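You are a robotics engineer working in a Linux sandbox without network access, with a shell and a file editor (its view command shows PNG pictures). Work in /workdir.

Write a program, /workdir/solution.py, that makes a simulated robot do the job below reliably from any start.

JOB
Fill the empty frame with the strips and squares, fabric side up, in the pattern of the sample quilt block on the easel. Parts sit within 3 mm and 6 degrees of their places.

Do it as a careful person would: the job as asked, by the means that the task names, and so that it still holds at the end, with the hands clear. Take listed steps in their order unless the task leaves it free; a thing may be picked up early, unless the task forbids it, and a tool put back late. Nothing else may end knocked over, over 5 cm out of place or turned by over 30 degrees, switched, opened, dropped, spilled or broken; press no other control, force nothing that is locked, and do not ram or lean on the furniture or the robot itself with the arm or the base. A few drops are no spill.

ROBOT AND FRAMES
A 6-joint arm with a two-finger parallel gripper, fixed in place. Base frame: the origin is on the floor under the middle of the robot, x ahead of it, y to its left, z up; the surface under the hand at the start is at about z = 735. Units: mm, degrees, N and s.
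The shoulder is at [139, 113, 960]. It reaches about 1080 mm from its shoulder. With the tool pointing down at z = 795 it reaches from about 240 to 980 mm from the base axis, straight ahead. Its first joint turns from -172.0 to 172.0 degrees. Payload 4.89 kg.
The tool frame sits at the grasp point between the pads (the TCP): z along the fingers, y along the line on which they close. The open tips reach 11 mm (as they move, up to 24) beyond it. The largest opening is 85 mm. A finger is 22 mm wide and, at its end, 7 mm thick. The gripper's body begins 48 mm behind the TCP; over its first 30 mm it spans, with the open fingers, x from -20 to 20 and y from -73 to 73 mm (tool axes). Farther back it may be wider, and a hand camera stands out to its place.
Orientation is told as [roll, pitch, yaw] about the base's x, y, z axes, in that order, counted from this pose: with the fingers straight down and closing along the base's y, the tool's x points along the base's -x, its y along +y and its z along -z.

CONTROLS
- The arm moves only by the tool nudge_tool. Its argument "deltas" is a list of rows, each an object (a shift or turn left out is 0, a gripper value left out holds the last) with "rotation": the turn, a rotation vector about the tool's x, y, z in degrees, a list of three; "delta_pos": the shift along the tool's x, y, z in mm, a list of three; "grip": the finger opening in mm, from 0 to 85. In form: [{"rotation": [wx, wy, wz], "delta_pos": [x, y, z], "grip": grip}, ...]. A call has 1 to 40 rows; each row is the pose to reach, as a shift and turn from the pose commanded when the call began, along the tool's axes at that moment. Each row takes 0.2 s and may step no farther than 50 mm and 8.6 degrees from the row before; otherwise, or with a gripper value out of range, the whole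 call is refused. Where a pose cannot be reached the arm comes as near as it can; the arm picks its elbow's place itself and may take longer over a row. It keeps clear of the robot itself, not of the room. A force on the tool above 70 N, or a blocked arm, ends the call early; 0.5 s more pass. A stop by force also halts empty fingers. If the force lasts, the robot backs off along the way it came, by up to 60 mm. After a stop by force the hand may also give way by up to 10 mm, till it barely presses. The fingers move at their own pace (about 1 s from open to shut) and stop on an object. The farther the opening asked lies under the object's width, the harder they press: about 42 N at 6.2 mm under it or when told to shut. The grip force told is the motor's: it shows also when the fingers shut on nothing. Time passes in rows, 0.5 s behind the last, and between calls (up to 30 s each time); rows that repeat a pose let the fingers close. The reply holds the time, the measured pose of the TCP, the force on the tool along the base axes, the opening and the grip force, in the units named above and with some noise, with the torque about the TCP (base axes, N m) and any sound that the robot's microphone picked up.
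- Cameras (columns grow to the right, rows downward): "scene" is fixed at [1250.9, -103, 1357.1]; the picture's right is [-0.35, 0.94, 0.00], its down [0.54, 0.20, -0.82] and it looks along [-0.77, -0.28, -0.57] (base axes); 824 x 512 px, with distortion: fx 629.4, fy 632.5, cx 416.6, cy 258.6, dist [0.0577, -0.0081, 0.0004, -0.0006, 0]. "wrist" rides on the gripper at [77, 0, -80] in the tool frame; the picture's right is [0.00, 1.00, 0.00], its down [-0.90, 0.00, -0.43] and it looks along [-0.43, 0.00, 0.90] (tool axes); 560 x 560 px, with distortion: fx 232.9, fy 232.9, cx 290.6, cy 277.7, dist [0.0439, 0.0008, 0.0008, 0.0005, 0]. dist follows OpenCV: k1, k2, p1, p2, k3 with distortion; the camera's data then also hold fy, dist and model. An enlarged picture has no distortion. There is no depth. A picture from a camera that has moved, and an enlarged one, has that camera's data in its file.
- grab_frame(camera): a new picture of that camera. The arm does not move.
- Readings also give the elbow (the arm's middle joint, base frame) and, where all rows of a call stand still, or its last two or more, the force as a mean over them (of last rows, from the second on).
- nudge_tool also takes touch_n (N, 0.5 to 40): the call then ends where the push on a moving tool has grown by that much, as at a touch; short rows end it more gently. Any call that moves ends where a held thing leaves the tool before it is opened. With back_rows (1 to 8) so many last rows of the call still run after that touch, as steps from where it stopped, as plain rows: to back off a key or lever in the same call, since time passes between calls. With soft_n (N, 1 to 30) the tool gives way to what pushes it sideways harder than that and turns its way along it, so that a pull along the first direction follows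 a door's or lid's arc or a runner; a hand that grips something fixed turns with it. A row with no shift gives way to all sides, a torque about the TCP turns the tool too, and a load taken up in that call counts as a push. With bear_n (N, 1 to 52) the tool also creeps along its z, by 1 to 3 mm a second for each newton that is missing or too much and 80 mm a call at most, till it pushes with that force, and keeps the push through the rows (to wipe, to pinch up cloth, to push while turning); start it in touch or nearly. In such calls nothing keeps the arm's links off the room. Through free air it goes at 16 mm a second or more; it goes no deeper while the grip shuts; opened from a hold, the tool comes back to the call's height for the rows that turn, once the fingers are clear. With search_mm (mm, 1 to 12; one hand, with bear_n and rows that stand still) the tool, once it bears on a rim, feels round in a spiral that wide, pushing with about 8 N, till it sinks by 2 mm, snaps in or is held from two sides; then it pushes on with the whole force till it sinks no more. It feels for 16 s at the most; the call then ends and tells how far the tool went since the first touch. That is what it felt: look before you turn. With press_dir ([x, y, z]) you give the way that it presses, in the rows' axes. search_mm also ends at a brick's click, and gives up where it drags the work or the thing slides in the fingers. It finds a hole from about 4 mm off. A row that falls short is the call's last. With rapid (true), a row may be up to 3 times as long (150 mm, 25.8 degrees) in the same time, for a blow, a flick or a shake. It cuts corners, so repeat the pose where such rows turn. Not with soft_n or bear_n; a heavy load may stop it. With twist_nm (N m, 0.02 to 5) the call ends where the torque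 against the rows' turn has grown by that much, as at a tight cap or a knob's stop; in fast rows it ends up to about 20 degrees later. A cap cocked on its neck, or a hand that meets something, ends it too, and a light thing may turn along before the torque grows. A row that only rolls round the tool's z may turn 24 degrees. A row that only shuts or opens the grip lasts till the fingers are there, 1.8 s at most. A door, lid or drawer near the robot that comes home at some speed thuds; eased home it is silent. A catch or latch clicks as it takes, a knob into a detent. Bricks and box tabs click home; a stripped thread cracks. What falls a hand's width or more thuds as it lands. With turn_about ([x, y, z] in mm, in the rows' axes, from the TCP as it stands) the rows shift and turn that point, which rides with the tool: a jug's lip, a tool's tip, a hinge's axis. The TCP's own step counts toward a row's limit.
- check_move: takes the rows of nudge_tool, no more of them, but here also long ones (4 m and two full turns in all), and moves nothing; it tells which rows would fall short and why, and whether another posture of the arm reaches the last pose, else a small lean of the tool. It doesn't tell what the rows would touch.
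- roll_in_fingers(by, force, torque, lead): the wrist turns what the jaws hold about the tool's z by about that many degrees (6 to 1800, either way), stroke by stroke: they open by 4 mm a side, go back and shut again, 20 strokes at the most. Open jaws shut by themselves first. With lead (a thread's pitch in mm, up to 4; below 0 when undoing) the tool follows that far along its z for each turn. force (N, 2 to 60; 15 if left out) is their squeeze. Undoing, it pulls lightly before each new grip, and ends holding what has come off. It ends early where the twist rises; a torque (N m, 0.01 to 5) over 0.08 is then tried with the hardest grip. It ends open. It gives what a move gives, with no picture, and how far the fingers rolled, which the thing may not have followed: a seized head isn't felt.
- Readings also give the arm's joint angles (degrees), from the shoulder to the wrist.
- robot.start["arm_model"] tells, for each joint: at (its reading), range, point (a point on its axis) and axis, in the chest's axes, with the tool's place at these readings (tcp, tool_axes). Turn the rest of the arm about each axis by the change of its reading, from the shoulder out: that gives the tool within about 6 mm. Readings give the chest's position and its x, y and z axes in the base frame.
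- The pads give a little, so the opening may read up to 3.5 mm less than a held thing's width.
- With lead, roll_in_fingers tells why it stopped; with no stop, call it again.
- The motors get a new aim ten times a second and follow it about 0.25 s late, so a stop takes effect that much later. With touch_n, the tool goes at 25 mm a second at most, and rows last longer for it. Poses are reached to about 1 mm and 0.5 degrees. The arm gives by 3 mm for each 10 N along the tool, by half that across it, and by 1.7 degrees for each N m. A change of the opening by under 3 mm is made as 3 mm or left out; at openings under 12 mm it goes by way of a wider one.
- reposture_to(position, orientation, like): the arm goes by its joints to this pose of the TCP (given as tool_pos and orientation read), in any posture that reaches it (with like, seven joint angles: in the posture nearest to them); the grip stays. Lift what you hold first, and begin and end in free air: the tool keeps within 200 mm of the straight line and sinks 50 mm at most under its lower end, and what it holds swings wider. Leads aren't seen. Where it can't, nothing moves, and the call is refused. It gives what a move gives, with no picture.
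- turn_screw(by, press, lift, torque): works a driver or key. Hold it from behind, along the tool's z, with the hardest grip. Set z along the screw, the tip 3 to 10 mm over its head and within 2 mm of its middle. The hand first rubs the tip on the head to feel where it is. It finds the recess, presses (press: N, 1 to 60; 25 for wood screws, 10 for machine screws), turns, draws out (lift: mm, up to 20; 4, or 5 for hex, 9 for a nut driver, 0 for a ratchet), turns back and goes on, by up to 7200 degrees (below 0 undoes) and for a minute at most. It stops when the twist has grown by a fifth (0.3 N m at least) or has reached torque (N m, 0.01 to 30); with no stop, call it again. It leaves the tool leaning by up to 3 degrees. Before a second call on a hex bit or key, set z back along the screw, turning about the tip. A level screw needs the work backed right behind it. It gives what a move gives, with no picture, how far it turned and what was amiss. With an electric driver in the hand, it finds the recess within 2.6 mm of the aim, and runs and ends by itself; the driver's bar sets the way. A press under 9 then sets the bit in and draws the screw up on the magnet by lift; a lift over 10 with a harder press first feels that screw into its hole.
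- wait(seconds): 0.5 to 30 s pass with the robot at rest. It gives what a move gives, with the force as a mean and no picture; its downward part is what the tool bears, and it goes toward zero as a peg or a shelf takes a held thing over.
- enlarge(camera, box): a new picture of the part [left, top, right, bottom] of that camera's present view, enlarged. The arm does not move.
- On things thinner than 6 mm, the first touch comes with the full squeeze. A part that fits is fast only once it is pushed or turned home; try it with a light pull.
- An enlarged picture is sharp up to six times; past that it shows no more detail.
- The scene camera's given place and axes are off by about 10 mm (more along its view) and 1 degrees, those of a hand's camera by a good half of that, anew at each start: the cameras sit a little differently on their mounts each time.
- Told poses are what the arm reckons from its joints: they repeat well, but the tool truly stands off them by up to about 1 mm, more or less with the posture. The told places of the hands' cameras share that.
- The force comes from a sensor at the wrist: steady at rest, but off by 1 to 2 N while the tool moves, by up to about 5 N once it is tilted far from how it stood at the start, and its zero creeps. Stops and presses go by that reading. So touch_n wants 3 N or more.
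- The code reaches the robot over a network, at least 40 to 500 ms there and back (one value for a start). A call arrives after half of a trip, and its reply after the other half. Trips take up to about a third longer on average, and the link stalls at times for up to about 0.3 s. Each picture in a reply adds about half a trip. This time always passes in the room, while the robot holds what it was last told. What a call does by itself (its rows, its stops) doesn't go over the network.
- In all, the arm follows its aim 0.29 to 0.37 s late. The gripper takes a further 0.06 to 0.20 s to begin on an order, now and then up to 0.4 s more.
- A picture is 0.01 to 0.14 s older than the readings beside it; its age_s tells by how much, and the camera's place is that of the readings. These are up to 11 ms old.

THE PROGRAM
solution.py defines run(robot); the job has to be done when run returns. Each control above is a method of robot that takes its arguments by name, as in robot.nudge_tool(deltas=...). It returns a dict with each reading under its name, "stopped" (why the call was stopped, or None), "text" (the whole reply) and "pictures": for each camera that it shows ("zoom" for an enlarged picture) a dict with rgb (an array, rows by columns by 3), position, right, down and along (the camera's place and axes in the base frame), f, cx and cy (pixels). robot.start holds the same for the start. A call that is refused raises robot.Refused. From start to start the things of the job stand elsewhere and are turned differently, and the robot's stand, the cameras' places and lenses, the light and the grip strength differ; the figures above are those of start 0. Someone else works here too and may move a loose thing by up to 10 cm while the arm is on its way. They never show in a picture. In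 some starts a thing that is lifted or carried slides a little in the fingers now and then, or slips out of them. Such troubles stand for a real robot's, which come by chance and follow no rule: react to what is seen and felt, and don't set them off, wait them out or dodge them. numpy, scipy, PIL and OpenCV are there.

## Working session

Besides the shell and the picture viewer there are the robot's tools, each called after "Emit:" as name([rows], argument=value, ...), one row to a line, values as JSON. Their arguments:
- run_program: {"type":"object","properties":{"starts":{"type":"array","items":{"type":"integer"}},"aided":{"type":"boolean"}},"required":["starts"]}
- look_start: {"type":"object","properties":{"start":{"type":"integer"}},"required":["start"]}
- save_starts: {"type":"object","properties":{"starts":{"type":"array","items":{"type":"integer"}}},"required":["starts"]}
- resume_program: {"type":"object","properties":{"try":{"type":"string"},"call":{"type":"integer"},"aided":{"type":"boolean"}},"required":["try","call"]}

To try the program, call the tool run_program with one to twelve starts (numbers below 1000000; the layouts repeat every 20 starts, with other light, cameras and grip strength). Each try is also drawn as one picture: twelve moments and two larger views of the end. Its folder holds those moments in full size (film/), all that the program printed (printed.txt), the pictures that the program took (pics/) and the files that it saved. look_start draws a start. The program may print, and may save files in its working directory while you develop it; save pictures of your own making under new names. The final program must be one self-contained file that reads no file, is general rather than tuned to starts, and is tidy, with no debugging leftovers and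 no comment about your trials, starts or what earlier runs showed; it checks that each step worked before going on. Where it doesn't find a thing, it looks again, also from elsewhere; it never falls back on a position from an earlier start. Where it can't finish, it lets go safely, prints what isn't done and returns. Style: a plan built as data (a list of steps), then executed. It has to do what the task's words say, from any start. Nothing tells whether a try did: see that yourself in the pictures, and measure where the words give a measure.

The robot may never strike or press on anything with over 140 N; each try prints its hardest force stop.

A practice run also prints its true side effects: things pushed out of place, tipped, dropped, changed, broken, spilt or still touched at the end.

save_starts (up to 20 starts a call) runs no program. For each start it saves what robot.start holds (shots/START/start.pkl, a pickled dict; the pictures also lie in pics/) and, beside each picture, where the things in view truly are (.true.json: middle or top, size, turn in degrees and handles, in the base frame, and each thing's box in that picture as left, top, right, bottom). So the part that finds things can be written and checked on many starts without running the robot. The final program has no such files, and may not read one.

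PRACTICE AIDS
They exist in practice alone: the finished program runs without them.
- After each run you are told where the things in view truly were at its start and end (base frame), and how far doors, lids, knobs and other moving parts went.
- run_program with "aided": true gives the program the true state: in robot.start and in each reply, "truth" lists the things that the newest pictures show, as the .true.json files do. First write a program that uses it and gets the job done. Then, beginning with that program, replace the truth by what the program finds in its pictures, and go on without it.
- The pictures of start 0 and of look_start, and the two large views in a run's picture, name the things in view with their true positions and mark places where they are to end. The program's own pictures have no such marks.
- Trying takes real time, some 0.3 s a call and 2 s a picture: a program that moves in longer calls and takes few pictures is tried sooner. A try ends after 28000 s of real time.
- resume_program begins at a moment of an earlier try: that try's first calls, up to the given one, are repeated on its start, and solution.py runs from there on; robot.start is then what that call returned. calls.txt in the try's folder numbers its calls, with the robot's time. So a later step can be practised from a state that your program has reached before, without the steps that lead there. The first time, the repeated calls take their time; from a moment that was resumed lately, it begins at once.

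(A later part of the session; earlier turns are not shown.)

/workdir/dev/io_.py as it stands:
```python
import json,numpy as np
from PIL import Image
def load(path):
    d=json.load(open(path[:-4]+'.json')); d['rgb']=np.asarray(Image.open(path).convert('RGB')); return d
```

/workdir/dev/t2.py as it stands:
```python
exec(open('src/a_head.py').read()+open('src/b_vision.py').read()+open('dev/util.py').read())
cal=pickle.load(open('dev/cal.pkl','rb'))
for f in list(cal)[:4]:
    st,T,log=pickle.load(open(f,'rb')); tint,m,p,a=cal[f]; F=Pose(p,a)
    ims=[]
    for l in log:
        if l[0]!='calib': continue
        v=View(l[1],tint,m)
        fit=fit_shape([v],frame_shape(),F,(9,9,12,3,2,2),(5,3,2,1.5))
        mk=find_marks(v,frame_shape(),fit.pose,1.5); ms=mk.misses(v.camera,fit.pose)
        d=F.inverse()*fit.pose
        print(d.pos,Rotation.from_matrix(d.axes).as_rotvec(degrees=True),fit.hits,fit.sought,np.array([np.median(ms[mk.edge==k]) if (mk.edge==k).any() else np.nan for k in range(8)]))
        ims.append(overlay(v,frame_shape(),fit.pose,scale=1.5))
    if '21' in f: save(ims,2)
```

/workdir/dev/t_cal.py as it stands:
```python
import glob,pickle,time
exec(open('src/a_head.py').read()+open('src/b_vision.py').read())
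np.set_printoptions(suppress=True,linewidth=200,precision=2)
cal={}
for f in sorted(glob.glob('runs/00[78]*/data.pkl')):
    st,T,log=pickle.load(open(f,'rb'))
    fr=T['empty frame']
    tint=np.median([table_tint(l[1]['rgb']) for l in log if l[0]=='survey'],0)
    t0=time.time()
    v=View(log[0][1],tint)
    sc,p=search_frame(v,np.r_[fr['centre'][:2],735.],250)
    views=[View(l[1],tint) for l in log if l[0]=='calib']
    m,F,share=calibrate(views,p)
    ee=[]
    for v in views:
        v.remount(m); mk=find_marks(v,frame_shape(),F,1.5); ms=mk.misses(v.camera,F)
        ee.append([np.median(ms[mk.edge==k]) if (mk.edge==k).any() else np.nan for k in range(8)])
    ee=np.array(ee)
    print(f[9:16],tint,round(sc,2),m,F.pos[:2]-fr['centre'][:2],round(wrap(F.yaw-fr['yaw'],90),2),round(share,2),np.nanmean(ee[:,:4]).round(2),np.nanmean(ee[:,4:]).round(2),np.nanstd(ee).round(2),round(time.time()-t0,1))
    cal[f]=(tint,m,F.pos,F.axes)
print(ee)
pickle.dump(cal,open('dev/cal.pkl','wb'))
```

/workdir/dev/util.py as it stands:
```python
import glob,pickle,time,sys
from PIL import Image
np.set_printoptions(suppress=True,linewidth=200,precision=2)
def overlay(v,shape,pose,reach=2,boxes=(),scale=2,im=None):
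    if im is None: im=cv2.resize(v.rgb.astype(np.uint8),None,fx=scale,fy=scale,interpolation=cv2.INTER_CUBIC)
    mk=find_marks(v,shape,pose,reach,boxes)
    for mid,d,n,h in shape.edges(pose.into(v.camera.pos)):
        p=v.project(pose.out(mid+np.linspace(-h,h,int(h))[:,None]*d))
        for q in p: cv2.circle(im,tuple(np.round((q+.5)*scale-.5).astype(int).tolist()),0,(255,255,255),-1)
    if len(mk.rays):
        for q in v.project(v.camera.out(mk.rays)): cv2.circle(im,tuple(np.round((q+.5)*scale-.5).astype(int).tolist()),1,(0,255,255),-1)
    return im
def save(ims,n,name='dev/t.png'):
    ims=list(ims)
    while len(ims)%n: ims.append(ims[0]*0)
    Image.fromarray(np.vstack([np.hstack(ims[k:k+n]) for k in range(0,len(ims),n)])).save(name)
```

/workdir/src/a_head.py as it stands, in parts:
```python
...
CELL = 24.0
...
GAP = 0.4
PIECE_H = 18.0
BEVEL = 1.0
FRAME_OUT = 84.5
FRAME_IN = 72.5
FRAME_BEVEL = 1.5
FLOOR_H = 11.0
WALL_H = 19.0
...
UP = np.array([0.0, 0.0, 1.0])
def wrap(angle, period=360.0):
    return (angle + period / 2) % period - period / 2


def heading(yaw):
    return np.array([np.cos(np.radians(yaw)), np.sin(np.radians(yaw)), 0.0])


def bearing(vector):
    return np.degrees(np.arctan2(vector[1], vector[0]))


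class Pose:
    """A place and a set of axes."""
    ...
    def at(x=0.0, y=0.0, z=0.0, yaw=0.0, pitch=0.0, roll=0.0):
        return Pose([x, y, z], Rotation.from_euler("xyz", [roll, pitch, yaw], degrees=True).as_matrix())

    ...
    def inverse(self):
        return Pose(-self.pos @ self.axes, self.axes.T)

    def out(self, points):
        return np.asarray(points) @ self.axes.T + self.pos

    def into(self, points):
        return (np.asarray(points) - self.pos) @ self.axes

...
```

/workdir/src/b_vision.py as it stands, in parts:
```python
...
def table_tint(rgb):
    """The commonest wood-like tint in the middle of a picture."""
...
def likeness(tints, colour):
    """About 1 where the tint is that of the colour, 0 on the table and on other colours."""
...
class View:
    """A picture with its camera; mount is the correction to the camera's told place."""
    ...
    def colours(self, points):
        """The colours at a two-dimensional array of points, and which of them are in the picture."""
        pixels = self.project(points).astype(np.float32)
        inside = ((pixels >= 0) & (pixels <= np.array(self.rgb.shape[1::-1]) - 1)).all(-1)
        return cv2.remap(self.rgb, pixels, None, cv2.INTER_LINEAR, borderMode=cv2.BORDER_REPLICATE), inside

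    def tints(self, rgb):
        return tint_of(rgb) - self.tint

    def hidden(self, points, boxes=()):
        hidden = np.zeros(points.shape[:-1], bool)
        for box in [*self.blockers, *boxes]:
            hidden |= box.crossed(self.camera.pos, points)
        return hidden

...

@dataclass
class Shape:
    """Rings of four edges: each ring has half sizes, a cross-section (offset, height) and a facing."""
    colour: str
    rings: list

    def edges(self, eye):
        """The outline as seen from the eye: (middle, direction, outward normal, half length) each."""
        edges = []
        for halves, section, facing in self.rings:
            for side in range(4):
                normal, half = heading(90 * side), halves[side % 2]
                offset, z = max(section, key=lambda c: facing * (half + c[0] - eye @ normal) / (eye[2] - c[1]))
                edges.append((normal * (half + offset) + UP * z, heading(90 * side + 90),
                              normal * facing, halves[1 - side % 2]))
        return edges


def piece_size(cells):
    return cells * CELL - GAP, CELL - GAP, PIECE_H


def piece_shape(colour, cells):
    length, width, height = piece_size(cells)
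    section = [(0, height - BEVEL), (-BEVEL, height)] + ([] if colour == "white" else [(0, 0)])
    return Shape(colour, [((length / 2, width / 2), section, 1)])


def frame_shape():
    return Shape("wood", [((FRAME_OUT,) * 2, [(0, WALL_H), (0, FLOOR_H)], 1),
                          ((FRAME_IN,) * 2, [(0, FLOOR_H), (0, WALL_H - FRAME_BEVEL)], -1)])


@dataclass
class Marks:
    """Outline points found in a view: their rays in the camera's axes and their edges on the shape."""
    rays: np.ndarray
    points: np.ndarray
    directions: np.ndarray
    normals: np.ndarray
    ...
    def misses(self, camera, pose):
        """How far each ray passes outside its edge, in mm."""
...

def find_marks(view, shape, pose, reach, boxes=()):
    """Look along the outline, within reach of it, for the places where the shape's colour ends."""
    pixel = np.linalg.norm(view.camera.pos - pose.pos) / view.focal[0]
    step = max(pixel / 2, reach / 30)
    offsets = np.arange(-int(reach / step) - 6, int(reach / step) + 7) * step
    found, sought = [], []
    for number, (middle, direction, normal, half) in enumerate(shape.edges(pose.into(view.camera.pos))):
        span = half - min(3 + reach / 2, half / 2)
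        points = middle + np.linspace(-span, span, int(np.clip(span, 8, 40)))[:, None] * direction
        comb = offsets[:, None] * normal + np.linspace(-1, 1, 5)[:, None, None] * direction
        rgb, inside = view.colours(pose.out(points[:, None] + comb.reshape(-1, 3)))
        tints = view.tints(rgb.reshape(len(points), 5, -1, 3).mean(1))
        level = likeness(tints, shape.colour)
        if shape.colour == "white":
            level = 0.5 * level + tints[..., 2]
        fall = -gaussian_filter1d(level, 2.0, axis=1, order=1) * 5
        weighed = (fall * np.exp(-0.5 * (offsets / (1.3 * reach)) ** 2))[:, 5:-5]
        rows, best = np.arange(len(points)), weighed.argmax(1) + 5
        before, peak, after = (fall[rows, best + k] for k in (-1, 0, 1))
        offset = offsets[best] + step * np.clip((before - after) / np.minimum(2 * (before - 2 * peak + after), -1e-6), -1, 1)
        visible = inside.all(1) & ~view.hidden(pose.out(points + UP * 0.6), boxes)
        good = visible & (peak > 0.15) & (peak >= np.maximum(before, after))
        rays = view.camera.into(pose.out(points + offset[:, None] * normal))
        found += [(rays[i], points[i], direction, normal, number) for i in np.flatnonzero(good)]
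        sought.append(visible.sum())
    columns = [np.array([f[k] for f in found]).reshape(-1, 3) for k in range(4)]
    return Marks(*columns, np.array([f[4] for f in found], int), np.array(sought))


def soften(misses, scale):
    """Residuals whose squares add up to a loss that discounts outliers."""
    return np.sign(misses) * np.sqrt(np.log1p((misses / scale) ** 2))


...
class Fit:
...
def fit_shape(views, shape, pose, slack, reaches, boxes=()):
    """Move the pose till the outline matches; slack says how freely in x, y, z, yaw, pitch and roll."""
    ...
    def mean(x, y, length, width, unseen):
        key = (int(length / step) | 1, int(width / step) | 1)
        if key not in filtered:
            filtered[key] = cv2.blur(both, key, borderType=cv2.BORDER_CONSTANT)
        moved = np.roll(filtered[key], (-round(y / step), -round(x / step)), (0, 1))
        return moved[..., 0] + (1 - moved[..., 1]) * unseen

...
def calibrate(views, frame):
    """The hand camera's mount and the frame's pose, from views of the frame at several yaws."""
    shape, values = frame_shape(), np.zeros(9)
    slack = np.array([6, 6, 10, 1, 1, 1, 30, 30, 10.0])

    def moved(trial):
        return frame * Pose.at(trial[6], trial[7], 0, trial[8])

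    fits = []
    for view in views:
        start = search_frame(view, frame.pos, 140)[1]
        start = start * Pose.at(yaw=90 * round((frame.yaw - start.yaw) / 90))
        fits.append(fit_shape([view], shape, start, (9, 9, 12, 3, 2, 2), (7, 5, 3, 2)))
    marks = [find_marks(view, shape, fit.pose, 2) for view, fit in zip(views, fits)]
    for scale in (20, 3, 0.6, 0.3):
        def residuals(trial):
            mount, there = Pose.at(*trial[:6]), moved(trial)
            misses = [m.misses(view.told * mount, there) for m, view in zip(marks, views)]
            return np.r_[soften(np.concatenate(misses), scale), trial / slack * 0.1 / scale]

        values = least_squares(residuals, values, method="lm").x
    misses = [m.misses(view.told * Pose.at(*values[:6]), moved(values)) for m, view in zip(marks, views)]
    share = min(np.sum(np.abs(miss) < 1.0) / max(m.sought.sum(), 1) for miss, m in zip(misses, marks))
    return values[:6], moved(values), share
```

View /workdir/dev/t.png

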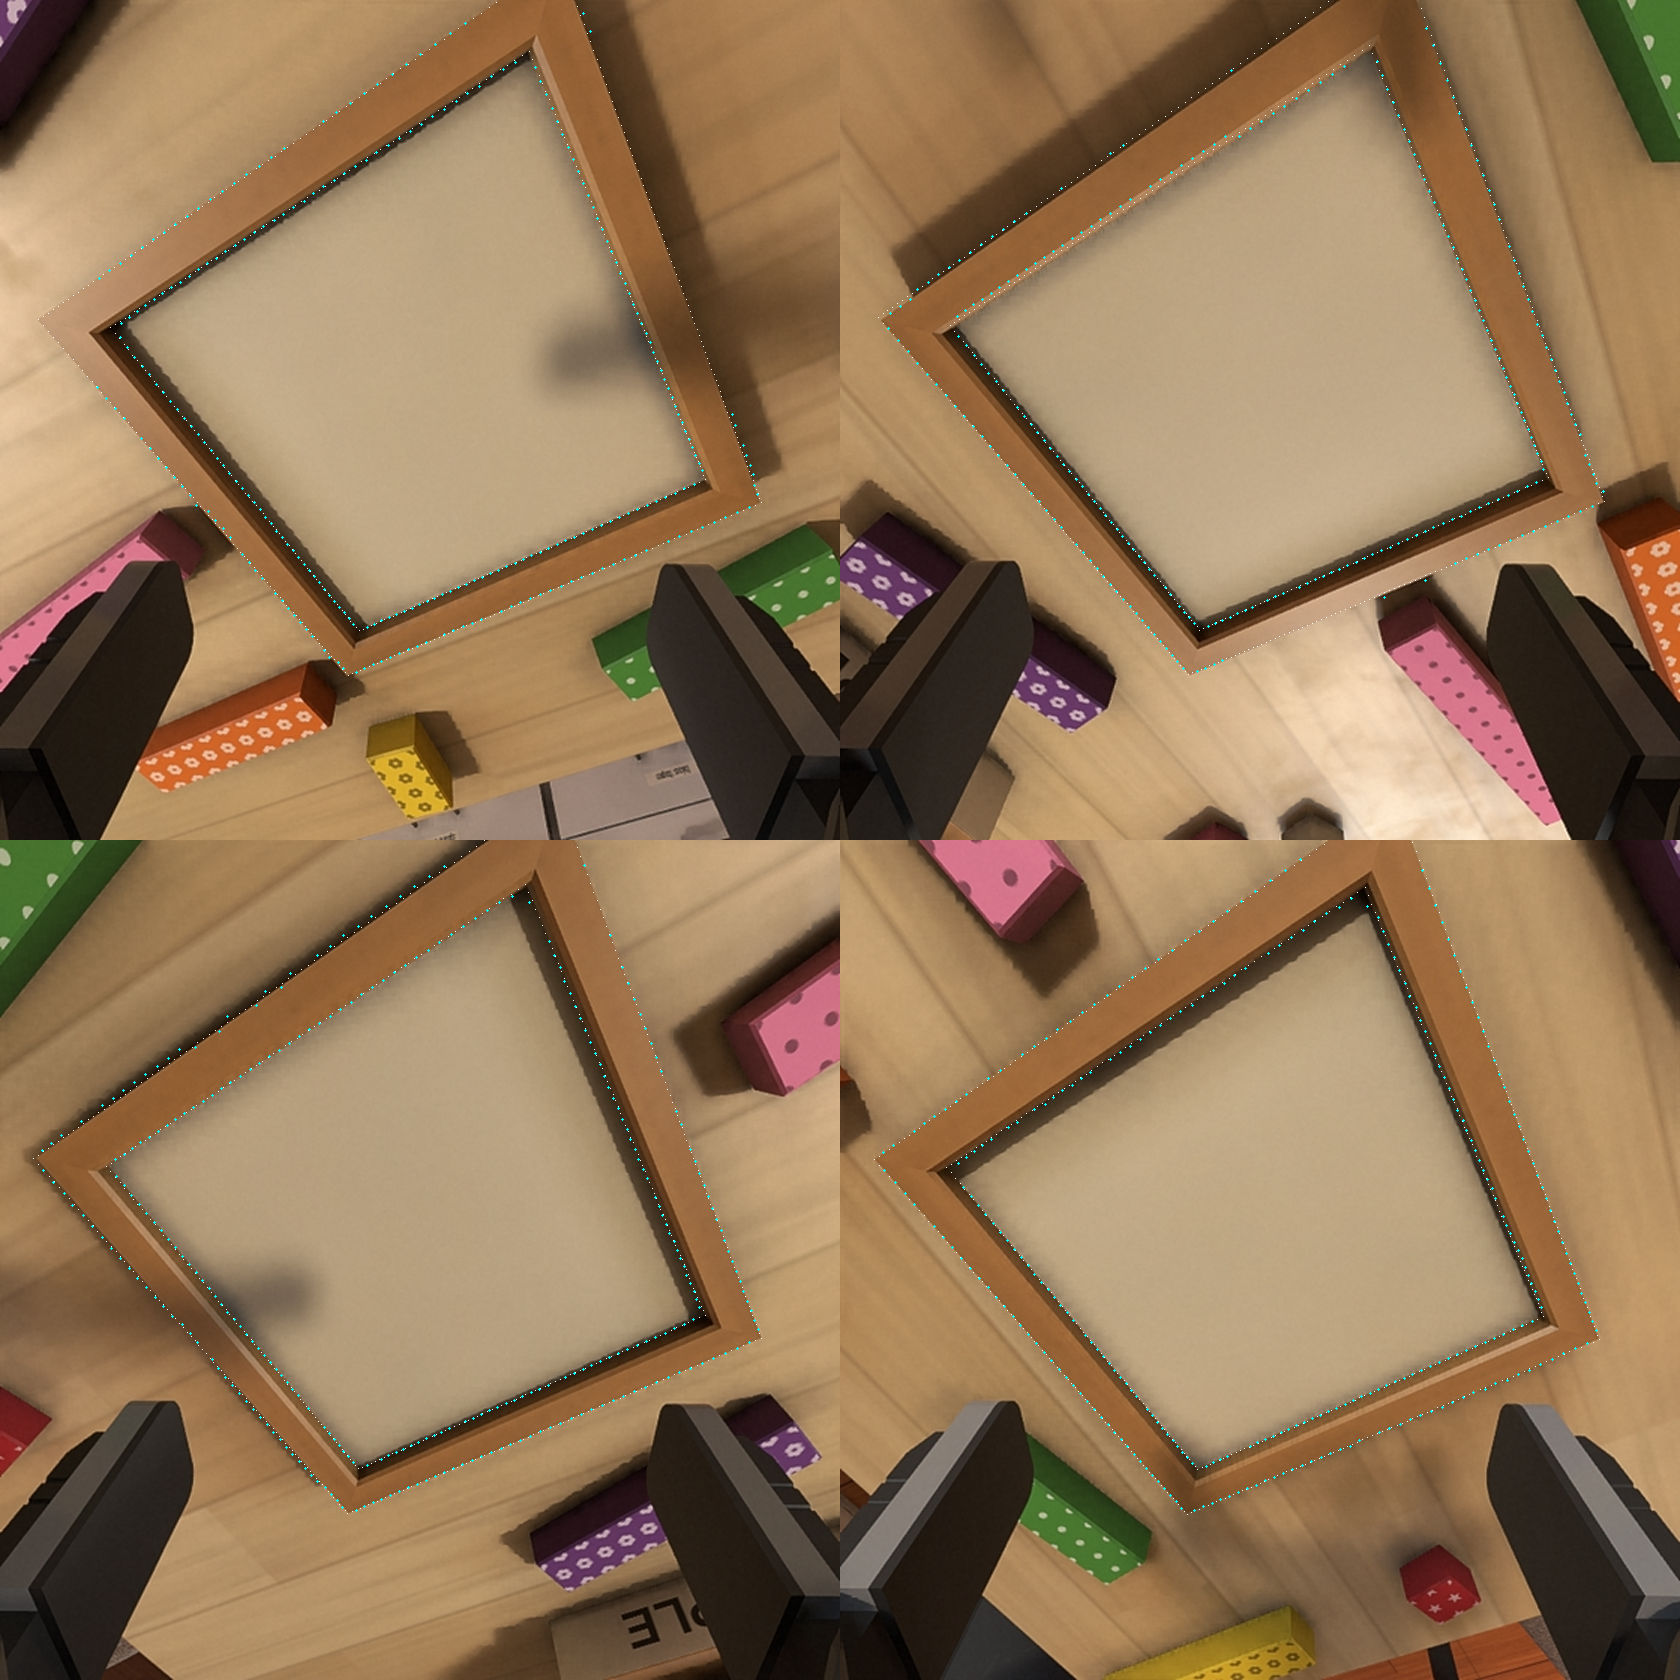

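```bash
cd /workdir; python3 - <<'E'
s=open('src/b_vision.py').read()
a=s.index('@dataclass\nclass Shape'); b=s.index('@dataclass\nclass Marks')
s=s[:a]+'''@dataclass
class Ring:
    """Four edges round a pose, with their cross-section (offset, height), facing out (1) or in (-1).

    Inside lies the named colour or, with None, a plain face that is told by its own colour.
    """
    colour: str
    halves: tuple
    section: list
    facing: int = 1
    pose: Pose = Pose.at()

    def edges(self, eye):
        """The outline as seen from the eye: (middle, direction, outward normal, half length) each."""
        eye = self.pose.into(eye)
        for side in range(4):
            normal, half = heading(90 * side), self.halves[side % 2]
            offset, z = max(self.section,
                            key=lambda c: self.facing * (half + c[0] - eye @ normal) / (eye[2] - c[1]))
            yield (self.pose.out(normal * (half + offset) + UP * z), self.pose.axes @ heading(90 * side + 90),
                   self.pose.axes @ normal * self.facing, self.halves[1 - side % 2])


def piece_size(cells):
    return cells * CELL - GAP, CELL - GAP, PIECE_H


def piece_shape(colour, cells, pose=Pose.at()):
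    length, width, height = piece_size(cells)
    section = [(0, height - BEVEL), (-BEVEL, height)] + ([] if colour == "white" else [(0, 0)])
    return [Ring(colour, (length / 2, width / 2), section, 1, pose)]


def frame_shape():
    return [Ring(None, (FRAME_OUT,) * 2, [(0, WALL_H)]),
            Ring("wood", (FRAME_IN,) * 2, [(0, FLOOR_H), (0, WALL_H - FRAME_BEVEL)], -1)]


'''+s[b:]
a=s.index('def find_marks'); b=s.index('def soften')
s=s[:a]+'''def colour_ends(rgb, tints, colour, offsets):
    """For each line of samples, the offset where the colour ends and whether that is clear."""
    if colour is None:
        apart = (tints - tints[:, :4].mean(1, keepdims=True)) * np.array([2.5, 2.5, 1.0])
        level = -np.tanh(np.linalg.norm(apart, axis=-1) / 0.35)
    elif colour == "white":
        level = 0.5 * likeness(tints, colour) + tints[..., 2]
    else:
        level = likeness(tints, colour)
    fall = -gaussian_filter1d(level, 2.0, axis=1, order=1) * 5
    weighed = fall * np.exp(-0.5 * (offsets / offsets[-1]) ** 2)
    rows, best = np.arange(len(rgb)), weighed[:, 5:-5].argmax(1) + 5
    clear = (fall[rows, best] > 0.15) & (fall[rows, best] >= 0.97 * np.maximum(fall[rows, best - 1], fall[rows, best + 1]))
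    sharp = np.linalg.norm(gaussian_filter1d(rgb, 1.2, axis=1, order=1), axis=-1)
    best += np.array([sharp[rows, best + k] for k in range(-2, 3)]).argmax(0) - 2
    before, peak, after = (sharp[rows, best + k] for k in (-1, 0, 1))
    between = np.clip((before - after) / np.minimum(2 * (before - 2 * peak + after), -1e-6), -0.5, 0.5)
    return offsets[best] + between * (offsets[1] - offsets[0]), clear


def find_marks(view, shape, pose, reach, boxes=()):
    """Look along the outline, within reach of it, for the places where the shape's colour ends."""
    eye = pose.into(view.camera.pos)
    found, sought = [], []
    for ring in shape:
        for middle, direction, normal, half in ring.edges(eye):
            step = max(np.linalg.norm(eye - middle) / view.focal[0] / 2, reach / 30)
            offsets = np.arange(-int(reach / step) - 6, int(reach / step) + 7) * step
            span = half - min(3 + reach / 2, half / 2)
            points = middle + np.linspace(-span, span, int(np.clip(span, 8, 40)))[:, None] * direction
            comb = offsets[:, None] * normal + np.linspace(-1, 1, 5)[:, None, None] * direction
            rgb, inside = view.colours(pose.out(points[:, None] + comb.reshape(-1, 3)))
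            rgb = rgb.reshape(len(points), 5, -1, 3).mean(1)
            offset, clear = colour_ends(rgb, view.tints(rgb), ring.colour, offsets)
            visible = inside.all(1) & ~view.hidden(pose.out(points + UP * 0.6), boxes)
            if ring.colour is None:
                visible &= ~view.hidden(pose.out(points + offsets[0] * normal + UP * 0.6), boxes)
            rays = view.camera.into(pose.out(points + offset[:, None] * normal))
            found += [(rays[i], points[i], direction, normal, len(sought)) for i in np.flatnonzero(visible & clear)]
            sought.append(visible.sum())
    columns = [np.array([f[k] for f in found]).reshape(-1, 3) for k in range(4)]
    return Marks(*columns, np.array([f[4] for f in found], int), np.array(sought))


'''+s[b:]
s=s.replace('''    marks = [find_marks(view, shape, fit.pose, 2) for''','''    marks = [find_marks(view, shape, fit.pose, 1.5) for''')
s=s.replace('''fits.append(fit_shape([view], shape, start, (9, 9, 12, 3, 2, 2), (7, 5, 3, 2)))''','''start = fit_shape([view], shape[1:], start, (9, 9, 12, 2, 0.3, 0.3), (8, 5, 3)).pose
        fits.append(fit_shape([view], shape, start, (9, 9, 12, 2, 1, 1), (3, 2, 1.5)))''')
open('src/b_vision.py','w').write(s)
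u=open('dev/util.py').read()
u=u.replace("for mid,d,n,h in shape.edges(pose.into(v.camera.pos)):","for mid,d,n,h in [e for r in shape for e in r.edges(pose.into(v.camera.pos))]:")
open('dev/util.py','w').write(u)
E
sed -i 's/slack = np.array(\[6, 6, 10, 1, 1, 1, 30, 30, 10.0\])/slack = np.array([6, 6, 10, 0.02, 1, 1, 30, 30, 10.0])/' src/b_vision.py
python3 dev/t_cal.py; python3 dev/t2.py
```

```text
start20 [0.18 0.33] 0.83 [ 4.08  2.92 -7.02 -0.    0.51 -0.12] [-1.22  1.42] -0.42 0.87 0.04 -0.03 0.25 0.6
start21 [0.21 0.34] 0.67 [ 1.75  0.75 13.87 -0.   -0.66  0.06] [0.31 0.45] 0.05 0.92 0.0 0.02 0.13 0.6
start22 [0.2  0.32] 0.91 [-3.71  2.92 -1.64  0.    0.39 -0.01] [0.11 0.06] 0.29 0.53 0.03 0.16 0.28 0.7
start25 [0.24 0.35] 0.83 [ 1.52  8.81 -0.6   0.   -0.33 -0.48] [-0.03 -0.31] 0.56 0.88 -0.02 -0.13 0.23 0.6
start26 [0.24 0.32] 0.63 [-7.3   4.47  9.64 -0.    0.48  0.14] [ 0.46 -0.02] 0.6 0.88 0.01 -0.05 0.33 0.6
start28 [0.26 0.29] 0.85 [-4.62 -1.43  1.72  0.   -0.63  0.62] [0.04 0.88] -0.57 0.5 -0.01 0.17 0.31 0.7
start30 [0.2  0.29] 0.85 [ 0.56  3.15 -4.9  -0.   -0.34 -0.46] [0.16 0.93] -0.59 0.9 0.02 -0.07 0.27 0.5
start31 [0.22 0.38] 0.64 [ 2.78 -2.12 14.12  0.01 -0.36  0.34] [-0.89  0.04] -0.07 0.95 0.01 0.04 0.18 0.6
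start32 [0.22 0.33] 0.86 [-1.63 -1.64 -2.2  -0.   -0.26 -0.05] [0.39 0.3 ] -0.87 0.94 0.03 0.11 0.17 0.6
start33 [0.19 0.31] 0.85 [ 3.06 -1.24 -6.58 -0.    0.43  0.35] [ 0.45 -0.13] -0.02 0.98 -0.01 -0.05 0.22 0.6
start36 [0.18 0.3 ] 0.76 [ 0.64  5.46  6.1  -0.   -0.08  0.28] [0.09 0.22] 0.02 0.5 0.02 0.02 0.28 0.7
start37 [0.17 0.26] 0.79 [-7.07 -3.84 -2.43  0.   -0.17 -0.25] [-0.02  0.08] 0.7 0.87 0.02 -0.06 0.26 0.5
[[-0.08  0.01  0.18  0.09  0.05  0.07 -0.15  0.05]
 [ 0.2  -0.02 -0.06  0.12 -0.15 -1.37  0.05 -0.05]
 [-0.12 -0.02 -0.09 -0.02  0.16  0.09  0.02  0.25]
 [ 0.09  0.06  0.01  0.01 -0.11 -0.02  0.03  0.12]]
[ 0.04 -0.08  0.02] [ 0.21 -0.13  0.01] [37 35 40 40 40 40 38 36] [40 40 40 40 40 40 40 40] [ 0.    0.05  0.08  0.06 -0.01  0.07  0.14  0.17]
[-0.02 -0.07 -0.06] [ 0.14 -0.16 -0.  ] [35 40 40 36 40  5 40 39] [40 40 40 40 40 40 40 40] [ 0.03 -0.05  0.03  0.05  0.02 -1.37  0.03  0.07]
[-0.02  0.06  0.03] [ 0.12 -0.14  0.  ] [40 40 37 35 39 40 40 31] [40 40 40 40 40 40 40 40] [0.03 0.04 0.02 0.08 0.02 0.06 0.   0.23]
[-0.11 -0.12  0.05] [ 0.12 -0.13  0.  ] [40 36 35 40 40 40 39 38] [40 40 40 40 40 40 40 40] [ 0.   -0.02  0.08  0.06  0.01  0.    0.07  0.12]
[ 0.   -0.01  0.03] [0.05 0.02 0.01] [40 40 38 35 39 40 40 40] [40 40 38 35 40 40 40 40] [ 0.02 -0.    0.03 -0.06  0.01 -0.01  0.03 -0.12]
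[-0.03  0.    0.05] [ 0.05 -0.05  0.02] [40 37 35 40 40 40 13 40] [40 37 35 40 40 40 40 40] [ 0.03  0.03 -0.07  0.01  0.05  0.   -0.25 -0.01]
[-0.02 -0.02  0.04] [ 0.07  0.02 -0.01] [37 35 38 40 39 40 40 21] [37 35 40 40 40 40 40 40] [ 0.02 -0.01  0.03  0.05 -0.02  0.   -0.01  0.59]
[-0.01 -0.02 -0.12] [ 0.06 -0.04 -0.01] [35 40 40 37 40 40 40 24] [35 40 40 37 40 40 40 40] [-0.02  0.01 -0.01  0.01  0.01 -0.02  0.03  0.  ]
[ 0.14 -0.08 -0.04] [ 0.02  0.   -0.03] [40 36 40 36 28 40 40 39] [40 40 40 40 40 40 40 40] [0.07 0.   0.04 0.09 0.13 0.02 0.05 0.13]
[ 0.01  0.13 -0.06] [-0.   -0.02  0.03] [35 40 40 40 40 39 40 35] [40 40 40 40 40 40 40 40] [0.07 0.02 0.   0.06 0.13 0.02 0.03 0.03]
[-0.07 -0.07  0.  ] [ 0.07 -0.05 -0.03] [40 40 39 35  6 40 39 19] [40 40 40 40 40 40 40 40] [0.06 0.02 0.03 0.05 1.42 0.04 0.01 0.34]
[-0.07 -0.03  0.12] [ 0.05 -0.09  0.01] [40 40 35 40 38 40 40 28] [40 40 40 40 40 40 40 40] [ 0.09  0.01  0.   -0.01  0.13 -0.01  0.05 -0.01]
[0.03 0.1  0.02] [-0.01  0.12  0.03] [40 38 38 36 39 40 17 39] [40 40 38 36 40 40 40 40] [ 0.02 -0.03 -0.05 -0.12  0.02 -0.03 -0.66 -0.11]
[ 0.08 -0.06 -0.4 ] [-0.07  0.07 -0.02] [38 38 36 40 40 37  2 40] [40 38 36 40 40 40 40 40] [ 0.03  0.04 -0.03 -0.01  0.05  0.03 -0.07 -0.03]
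[0.07 0.03 0.33] [ 0.04  0.12 -0.01] [38 36 40 38 39 40 40 40] [38 36 40 40 40 40 40 40] [-0.11  0.01  0.01  0.01 -0.27  0.01  0.01 -0.02]
[ 0.09 -0.08  0.06] [ 0.05 -0.   -0.02] [36 40 38 38 40 40 40  0] [36 40 40 38 40 40 40 40] [-0.03 -0.01 -0.04 -0.04  0.01 -0.07  0.   -0.93]
```

```bash
cd /workdir; python3 - <<'E'
s=open('src/b_vision.py').read()
s=s.replace('''        fits.append(fit_shape([view], shape, start, (9, 9, 12, 2, 1, 1), (3, 2, 1.5)))
''','''        fits.append(fit_shape([view], shape, start, (9, 9, 12, 2, 1, 1), (3, 2, 1.5)))
    shape = shape[:1]
''')
s=s.replace("shape, values = frame_shape(), np.zeros(9)","shape, values = frame_shape(), np.zeros(11)")
s=s.replace("30, 30, 10.0])","30, 30, 10, 0.3, 0.3])").replace("frame * Pose.at(trial[6], trial[7], 0, trial[8])","frame * Pose.at(trial[6], trial[7], 0, *trial[8:])")
open('src/b_vision.py','w').write(s)
E
python3 dev/t_cal.py
cat > dev/t3.py <<'E'
exec(open('src/a_head.py').read()+open('src/b_vision.py').read()+open('dev/util.py').read())
cal=pickle.load(open('dev/cal.pkl','rb'))
ims=[]
for f in list(cal):
    st,T,log=pickle.load(open(f,'rb')); tint,m,p,a=cal[f]; F=Pose(p,a)
    for l in log:
        if not l[0].startswith('hover'): continue
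        n=l[0][6:]; t=T[n]; cells=round(t['size'][0]/24); sh=piece_shape(n.split()[0],cells)
        v=View(l[1],tint,m)
        p0=Pose.at(*t['centre'][:2],735,wrap(t['yaw']-bearing(v.camera.axes[:,2]),180)+bearing(v.camera.axes[:,2]))
        fit=fit_shape([v],sh,p0,(5,5,0,5,0,0),(4,2.5,1.5))
        mk=find_marks(v,sh,fit.pose,1.5); ms=mk.misses(v.camera,fit.pose)
        d=p0.inverse()*fit.pose
        e=np.array([np.median(ms[mk.edge==k]) if (mk.edge==k).any() else np.nan for k in range(4)])
        print(f[14:16],n[:12].ljust(12),d.pos[:2],round(d.yaw,1),fit.hits,fit.sought,e,'L %.2f W %.2f'%(cells*24-GAP+e[0]+e[2],24-GAP+e[1]+e[3]))
        if cells==1: ims.append(overlay(v,sh,fit.pose,scale=3)[700:1120,640:1060])
save(ims,4)
E
python3 dev/t3.py
```

```text
start20 [0.18 0.33] 0.83 [ 4.15  2.83 -6.92 -0.    0.49 -0.14] [-1.13  1.37] -0.42 0.95 -0.0 0.01 0.27 0.5
start21 [0.21 0.34] 0.67 [ 1.71  0.69 13.86  0.   -0.66  0.05] [0.31 0.45] 0.04 1.0 -0.0 0.02 0.13 0.5
start22 [0.2  0.32] 0.91 [-3.61  3.04 -1.55  0.    0.36  0.03] [0.13 0.03] 0.28 0.52 -0.0 0.22 0.29 0.6
start25 [0.24 0.35] 0.83 [ 1.41  8.77 -0.66  0.   -0.3  -0.48] [ 0.03 -0.27] 0.59 0.99 -0.0 -0.15 0.26 0.5
start26 [0.24 0.32] 0.63 [-7.33  4.31  9.69 -0.    0.5   0.1 ] [ 0.41 -0.06] 0.61 0.96 -0.01 -0.04 0.34 0.5
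start28 [0.26 0.29] 0.85 [-4.54 -1.53  1.8   0.   -0.65  0.59] [0.04 0.83] -0.58 0.5 -0.04 0.21 0.34 0.6
start30 [0.2  0.29] 0.85 [ 0.32  3.17 -4.85 -0.   -0.28 -0.46] [0.21 0.89] -0.58 0.97 0.0 -0.05 0.28 0.5
start31 [0.22 0.38] 0.64 [ 2.85 -2.13 14.19  0.01 -0.38  0.34] [-0.89  0.04] -0.08 0.99 -0.02 0.06 0.18 0.5
start32 [0.22 0.33] 0.86 [-1.5  -1.59 -2.13 -0.   -0.3  -0.03] [0.37 0.33] -0.88 0.96 -0.01 0.13 0.18 0.5
start33 [0.19 0.31] 0.85 [ 3.59 -1.4  -6.55 -0.    0.32  0.31] [ 0.39 -0.08] -0.06 0.99 -0.01 -0.03 0.22 0.5
start36 [0.18 0.3 ] 0.76 [ 0.69  5.4   6.1  -0.   -0.09  0.26] [0.11 0.26] 0.02 0.49 0.02 0.02 0.28 0.6
start37 [0.17 0.26] 0.79 [-7.17 -3.88 -2.37  0.   -0.15 -0.26] [-0.    0.05] 0.71 0.98 -0.0 -0.05 0.26 0.5
[[-0.18  0.01  0.08  0.05  0.12  0.08 -0.06  0.07]
 [ 0.16 -0.01 -0.06  0.08 -0.13 -1.38  0.05 -0.01]
 [-0.06 -0.02 -0.04 -0.09  0.09  0.1  -0.02  0.3 ]
 [ 0.05  0.06 -0.02 -0.02 -0.09 -0.04  0.06  0.12]]
20 pink short s [-1.1   0.28] -0.5 [ 8 32  8 32] [ 8 32  8 32] [-0.08  0.12 -0.07  0.21] L 71.45 W 23.92
20 green strip  [-1.25 -0.04] -0.1 [ 8 40  8 39] [ 8 40  8 40] [-0.06  0.01 -0.06  0.1 ] L 95.48 W 23.71
20 pink long st [-1.08  0.31] 0.0 [ 8 40  8 40] [ 8 40  8 40] [-0.1   0.19 -0.07  0.21] L 143.43 W 24.00
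20 orange strip [-1.01  0.89] -0.0 [ 6 16  8 40] [ 8 40  8 40] [0.04 0.71 0.01 0.14] L 95.65 W 24.45
21 white square [ 0.41 -0.27] -1.6 [8 8 7 8] [8 8 8 8] [ 0.14  0.11  0.21 -0.  ] L 23.95 W 23.71
21 teal short s [-0.23 -0.23] -0.5 [ 8 20  8 20] [ 8 20  8 20] [-0.03  0.02 -0.02 -0.09] L 47.55 W 23.53
21 pink long st [0.34 0.76] -0.1 [ 8 40  8 40] [ 8 40  8 40] [0.31 0.23 0.12 0.23] L 144.03 W 24.06
21 green strip  [0.01 0.15] 0.2 [ 8 40  8 40] [ 8 40  8 40] [0.   0.22 0.01 0.19] L 95.61 W 24.01
21 blue short s [0.54 0.34] -0.2 [ 8 32  8 32] [ 8 32  8 32] [ 0.    0.2  -0.09  0.2 ] L 71.52 W 24.00
22 pink short s [-0.19  0.32] 0.0 [ 8 32  8 32] [ 8 32  8 32] [-0.13  0.13 -0.07  0.22] L 71.40 W 23.95
22 pink long st [0.17 0.36] -0.4 [ 8 39  8 39] [ 8 40  8 40] [-0.16  0.15 -0.25  0.17] L 143.19 W 23.92
25 white square [0.76 0.8 ] 0.4 [8 8 8 7] [8 8 8 8] [-0.54 -0.08 -0.19 -0.14] L 22.87 W 23.38
25 green strip  [0.48 0.4 ] -0.1 [ 8 40  8 36] [ 8 40  8 40] [ 0.02 -0.09 -0.01 -0.1 ] L 95.60 W 23.41
25 teal short s [ 0.77 -0.05] 0.0 [ 8 20  8 20] [ 8 20  8 20] [ 0.01 -0.1   0.01 -0.04] L 47.63 W 23.46
26 white square [0.02 0.6 ] -0.4 [8 8 1 8] [8 8 8 8] [0.02 0.32 0.17 0.25] L 23.80 W 24.17
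26 green strip  [0.65 0.57] -0.1 [ 8 35  8 40] [ 8 40  8 40] [0.2  0.15 0.12 0.09] L 95.91 W 23.84
26 pink long st [ 0.53 -0.2 ] 0.1 [ 8 40  8 40] [ 8 40  8 40] [0.22 0.23 0.1  0.28] L 143.92 W 24.10
26 teal short s [ 0.25 -0.  ] 0.1 [ 8 20  8 20] [ 8 20  8 20] [-0.07 -0.   -0.06 -0.09] L 47.47 W 23.51
28 blue short s [0.55 0.43] -0.6 [ 8 32  8 32] [ 8 32  8 32] [ 0.05  0.19 -0.1   0.15] L 71.56 W 23.95
28 red square   [ 0.04 -0.42] -0.4 [8 8 8 8] [8 8 8 8] [-0.27  0.07 -0.12  0.19] L 23.21 W 23.86
28 teal short s [-0.65  0.21] -0.2 [ 8 20  8 20] [ 8 20  8 20] [-0.1   0.14 -0.08  0.18] L 47.42 W 23.92
30 white square [0.71 0.27] -1.5 [4 8 8 8] [8 8 8 8] [-0.58  0.01 -0.2  -0.03] L 22.82 W 23.58
30 yellow short [ 0.21 -0.92] 0.3 [ 8 14  8 20] [ 8 20  8 20] [0.09 0.22 0.02 0.1 ] L 47.71 W 23.92
30 purple long  [ 0.62 -0.83] -0.1 [ 8 40  8 40] [ 8 40  8 40] [0.08 0.09 0.06 0.1 ] L 119.74 W 23.79
31 yellow long  [-0.7  -0.73] 0.3 [ 8 39  8 39] [ 8 40  8 40] [0.4  0.38 0.13 0.27] L 120.13 W 24.24
31 teal short s [-0.81  0.07] -0.4 [ 8 20  8 20] [ 8 20  8 20] [-0.05  0.2  -0.05  0.11] L 47.50 W 23.91
31 purple long  [ 0.41 -0.43] -0.1 [ 8 40  8 40] [ 8 40  8 40] [0.16 0.18 0.06 0.18] L 119.82 W 23.96
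32 white square [1.57 0.59] 1.0 [1 8 8 8] [8 8 8 8] [-0.8  -0.01 -0.14 -0.06] L 22.66 W 23.52
32 teal short s [ 0.67 -0.08] -0.8 [ 8 20  8 20] [ 8 20  8 20] [-0.08  0.03 -0.05  0.19] L 47.47 W 23.81
32 orange strip [ 0.17 -0.63] -0.8 [ 6 40  8 40] [ 8 40  8 40] [-0.11  0.49 -0.06  0.18] L 95.43 W 24.28
32 blue short s [ 0.91 -0.04] -0.9 [ 8 32  8 32] [ 8 32  8 32] [0.03 0.1  0.03 0.25] L 71.66 W 23.95
33 purple long  [0.13 0.02] -0.2 [ 8 40  8 40] [ 8 40  8 40] [0.15 0.33 0.08 0.16] L 119.84 W 24.09
33 pink short s [0.45 0.98] -0.2 [ 8 32  8 32] [ 8 32  8 32] [-0.1   0.16 -0.22  0.11] L 71.28 W 23.87
36 white square [1.26 1.21] 0.2 [8 1 8 7] [8 8 8 8] [-0.48 -0.85 -0.17 -0.12] L 22.95 W 22.64
36 red square   [ 0.37 -0.12] -0.1 [8 8 8 8] [8 8 8 8] [-0.19  0.17 -0.28  0.18] L 23.13 W 23.95
36 teal short s [ 0.5  -0.18] -0.1 [ 8 20  8 20] [ 8 20  8 20] [-0.08 -0.04 -0.04 -0.09] L 47.48 W 23.47
37 white square [0.92 0.65] 1.3 [1 8 8 8] [8 8 8 8] [-0.74 -0.1  -0.15 -0.31] L 22.71 W 23.20
37 pink long st [-0.46  0.29] 0.1 [ 8 40  7 38] [ 8 40  8 40] [0.23 0.02 0.17 0.43] L 144.00 W 24.06
37 pink short s [-0.45 -0.12] 0.9 [ 8 23  8 32] [ 8 32  8 32] [-0.11  0.03 -0.11 -0.1 ] L 71.37 W 23.53
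```

```bash
cd /workdir; cat > dev/t4.py <<'E'
exec(open('src/a_head.py').read()+open('src/b_vision.py').read()+open('dev/util.py').read()+open('dev/io_.py').read())
P=[load(f'runs/005_start14/pics/{n:03d}_zoom.png') for n in (25,30,35,40)]
tint=table_tint(load('runs/003_start14/pics/006_wrist.png')['rgb']); print(tint)
m,F,sh=calibrate([View(p,tint) for p in P],Pose.at(612,4,735,-135)); print(m,F.pos,F.yaw,sh)
V=[View(load(f'runs/006_start14/pics/{n:03d}_zoom.png'),tint,m) for n in (60,65,66,71,72)]
S=piece_shape('green',4)
for v in V:
    fit=fit_shape([v],S,Pose.at(679.5,-128,735,13),(5,5,0,5,0,0),(4,2.5,1.5,1))
    mk=find_marks(v,S,fit.pose,1); ms=mk.misses(v.camera,fit.pose)
    print(fit.pose.pos,fit.pose.yaw,fit.hits,np.array([np.median(ms[mk.edge==k]) if (mk.edge==k).any() else np.nan for k in range(4)]))
ims=[]
for n,box in ((71,(240,190,460,330)),(65,(0,160,220,300))):
    ims.append(cv2.resize(np.clip(load(f'runs/006_start14/pics/{n:03d}_zoom.png')['rgb'][box[1]:box[3],box[0]:box[2]]*1.8,0,255).astype(np.uint8),None,fx=3.6,fy=3.6,interpolation=cv2.INTER_CUBIC))
r=load(f'runs/006_start14/pics/054_zoom.png')['rgb']
for box in ((200,240,420,380),(330,240,550,380)):
    ims.append(cv2.resize(np.clip(r[box[1]:box[3],box[0]:box[2]]*2.2,0,255).astype(np.uint8),None,fx=3.6,fy=3.6,interpolation=cv2.INTER_CUBIC))
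save(ims,2)
v=V[3]
# corners of the end face, intersected with the end plane
fit=fit_shape(V[1:],S,Pose.at(679.5,-128,735,13),(5,5,0,5,0,0),(4,2.5,1.5,1)); print(fit.pose.pos,fit.pose.yaw)
for v in V[1:]:
    mk=find_marks(v,S,fit.pose,1); ms=mk.misses(v.camera,fit.pose)
    print(np.array([np.median(ms[mk.edge==k]) if (mk.edge==k).any() else np.nan for k in range(4)]))
v=V[3]
Y,Z=np.meshgrid(np.arange(-15,15,0.04),np.arange(21,-3,-0.04))
rgb,_=v.colours(fit.pose.out(np.stack([Y*0-47.8,Y,Z],-1)))
im=np.clip(rgb*2.5,0,255).astype(np.uint8)
for y in (-12,12): im[::6,int((y+15)/0.04)]=(255,0,0)
for z in (0,17,18): im[int((21-z)/0.04),::6]=(255,0,0)
Image.fromarray(im).save('dev/t2.png')
E
python3 dev/t4.py
```

```text
[0.13 0.22]
[-5.35 -3.01 17.26 -0.   -1.02 -0.63] [611.81   3.88 735.  ] -134.86899640166578 0.65
[ 679.3  -127.15  735.  ] 13.32690663699282 [ 0 31  0 31] [ nan 0.29  nan 0.13]
[ 679.5  -127.99  735.  ] 13.521058669983086 [ 0 34  0 32] [  nan -0.03   nan -0.03]
[ 680.51 -127.77  735.  ] 13.45020264926441 [ 8 40  8 37] [ 0.04 -0.06  0.07 -0.09]
[ 680.96 -126.87  735.  ] 13.297791902153952 [ 0 23  8 23] [ nan 0.35 0.   0.11]
[ 680.91 -126.61  735.  ] 13.269420717585614 [ 8 40  8 36] [-0.    0.08 -0.06  0.28]
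[ 680.82 -127.    735.  ] 13.312754437965793
[  nan -0.64  0.39  0.41]
[-0.38 -0.61  0.49  0.35]
[  nan  0.45 -0.15  0.01]
[ 0.08  0.44 -0.17 -0.05]
```

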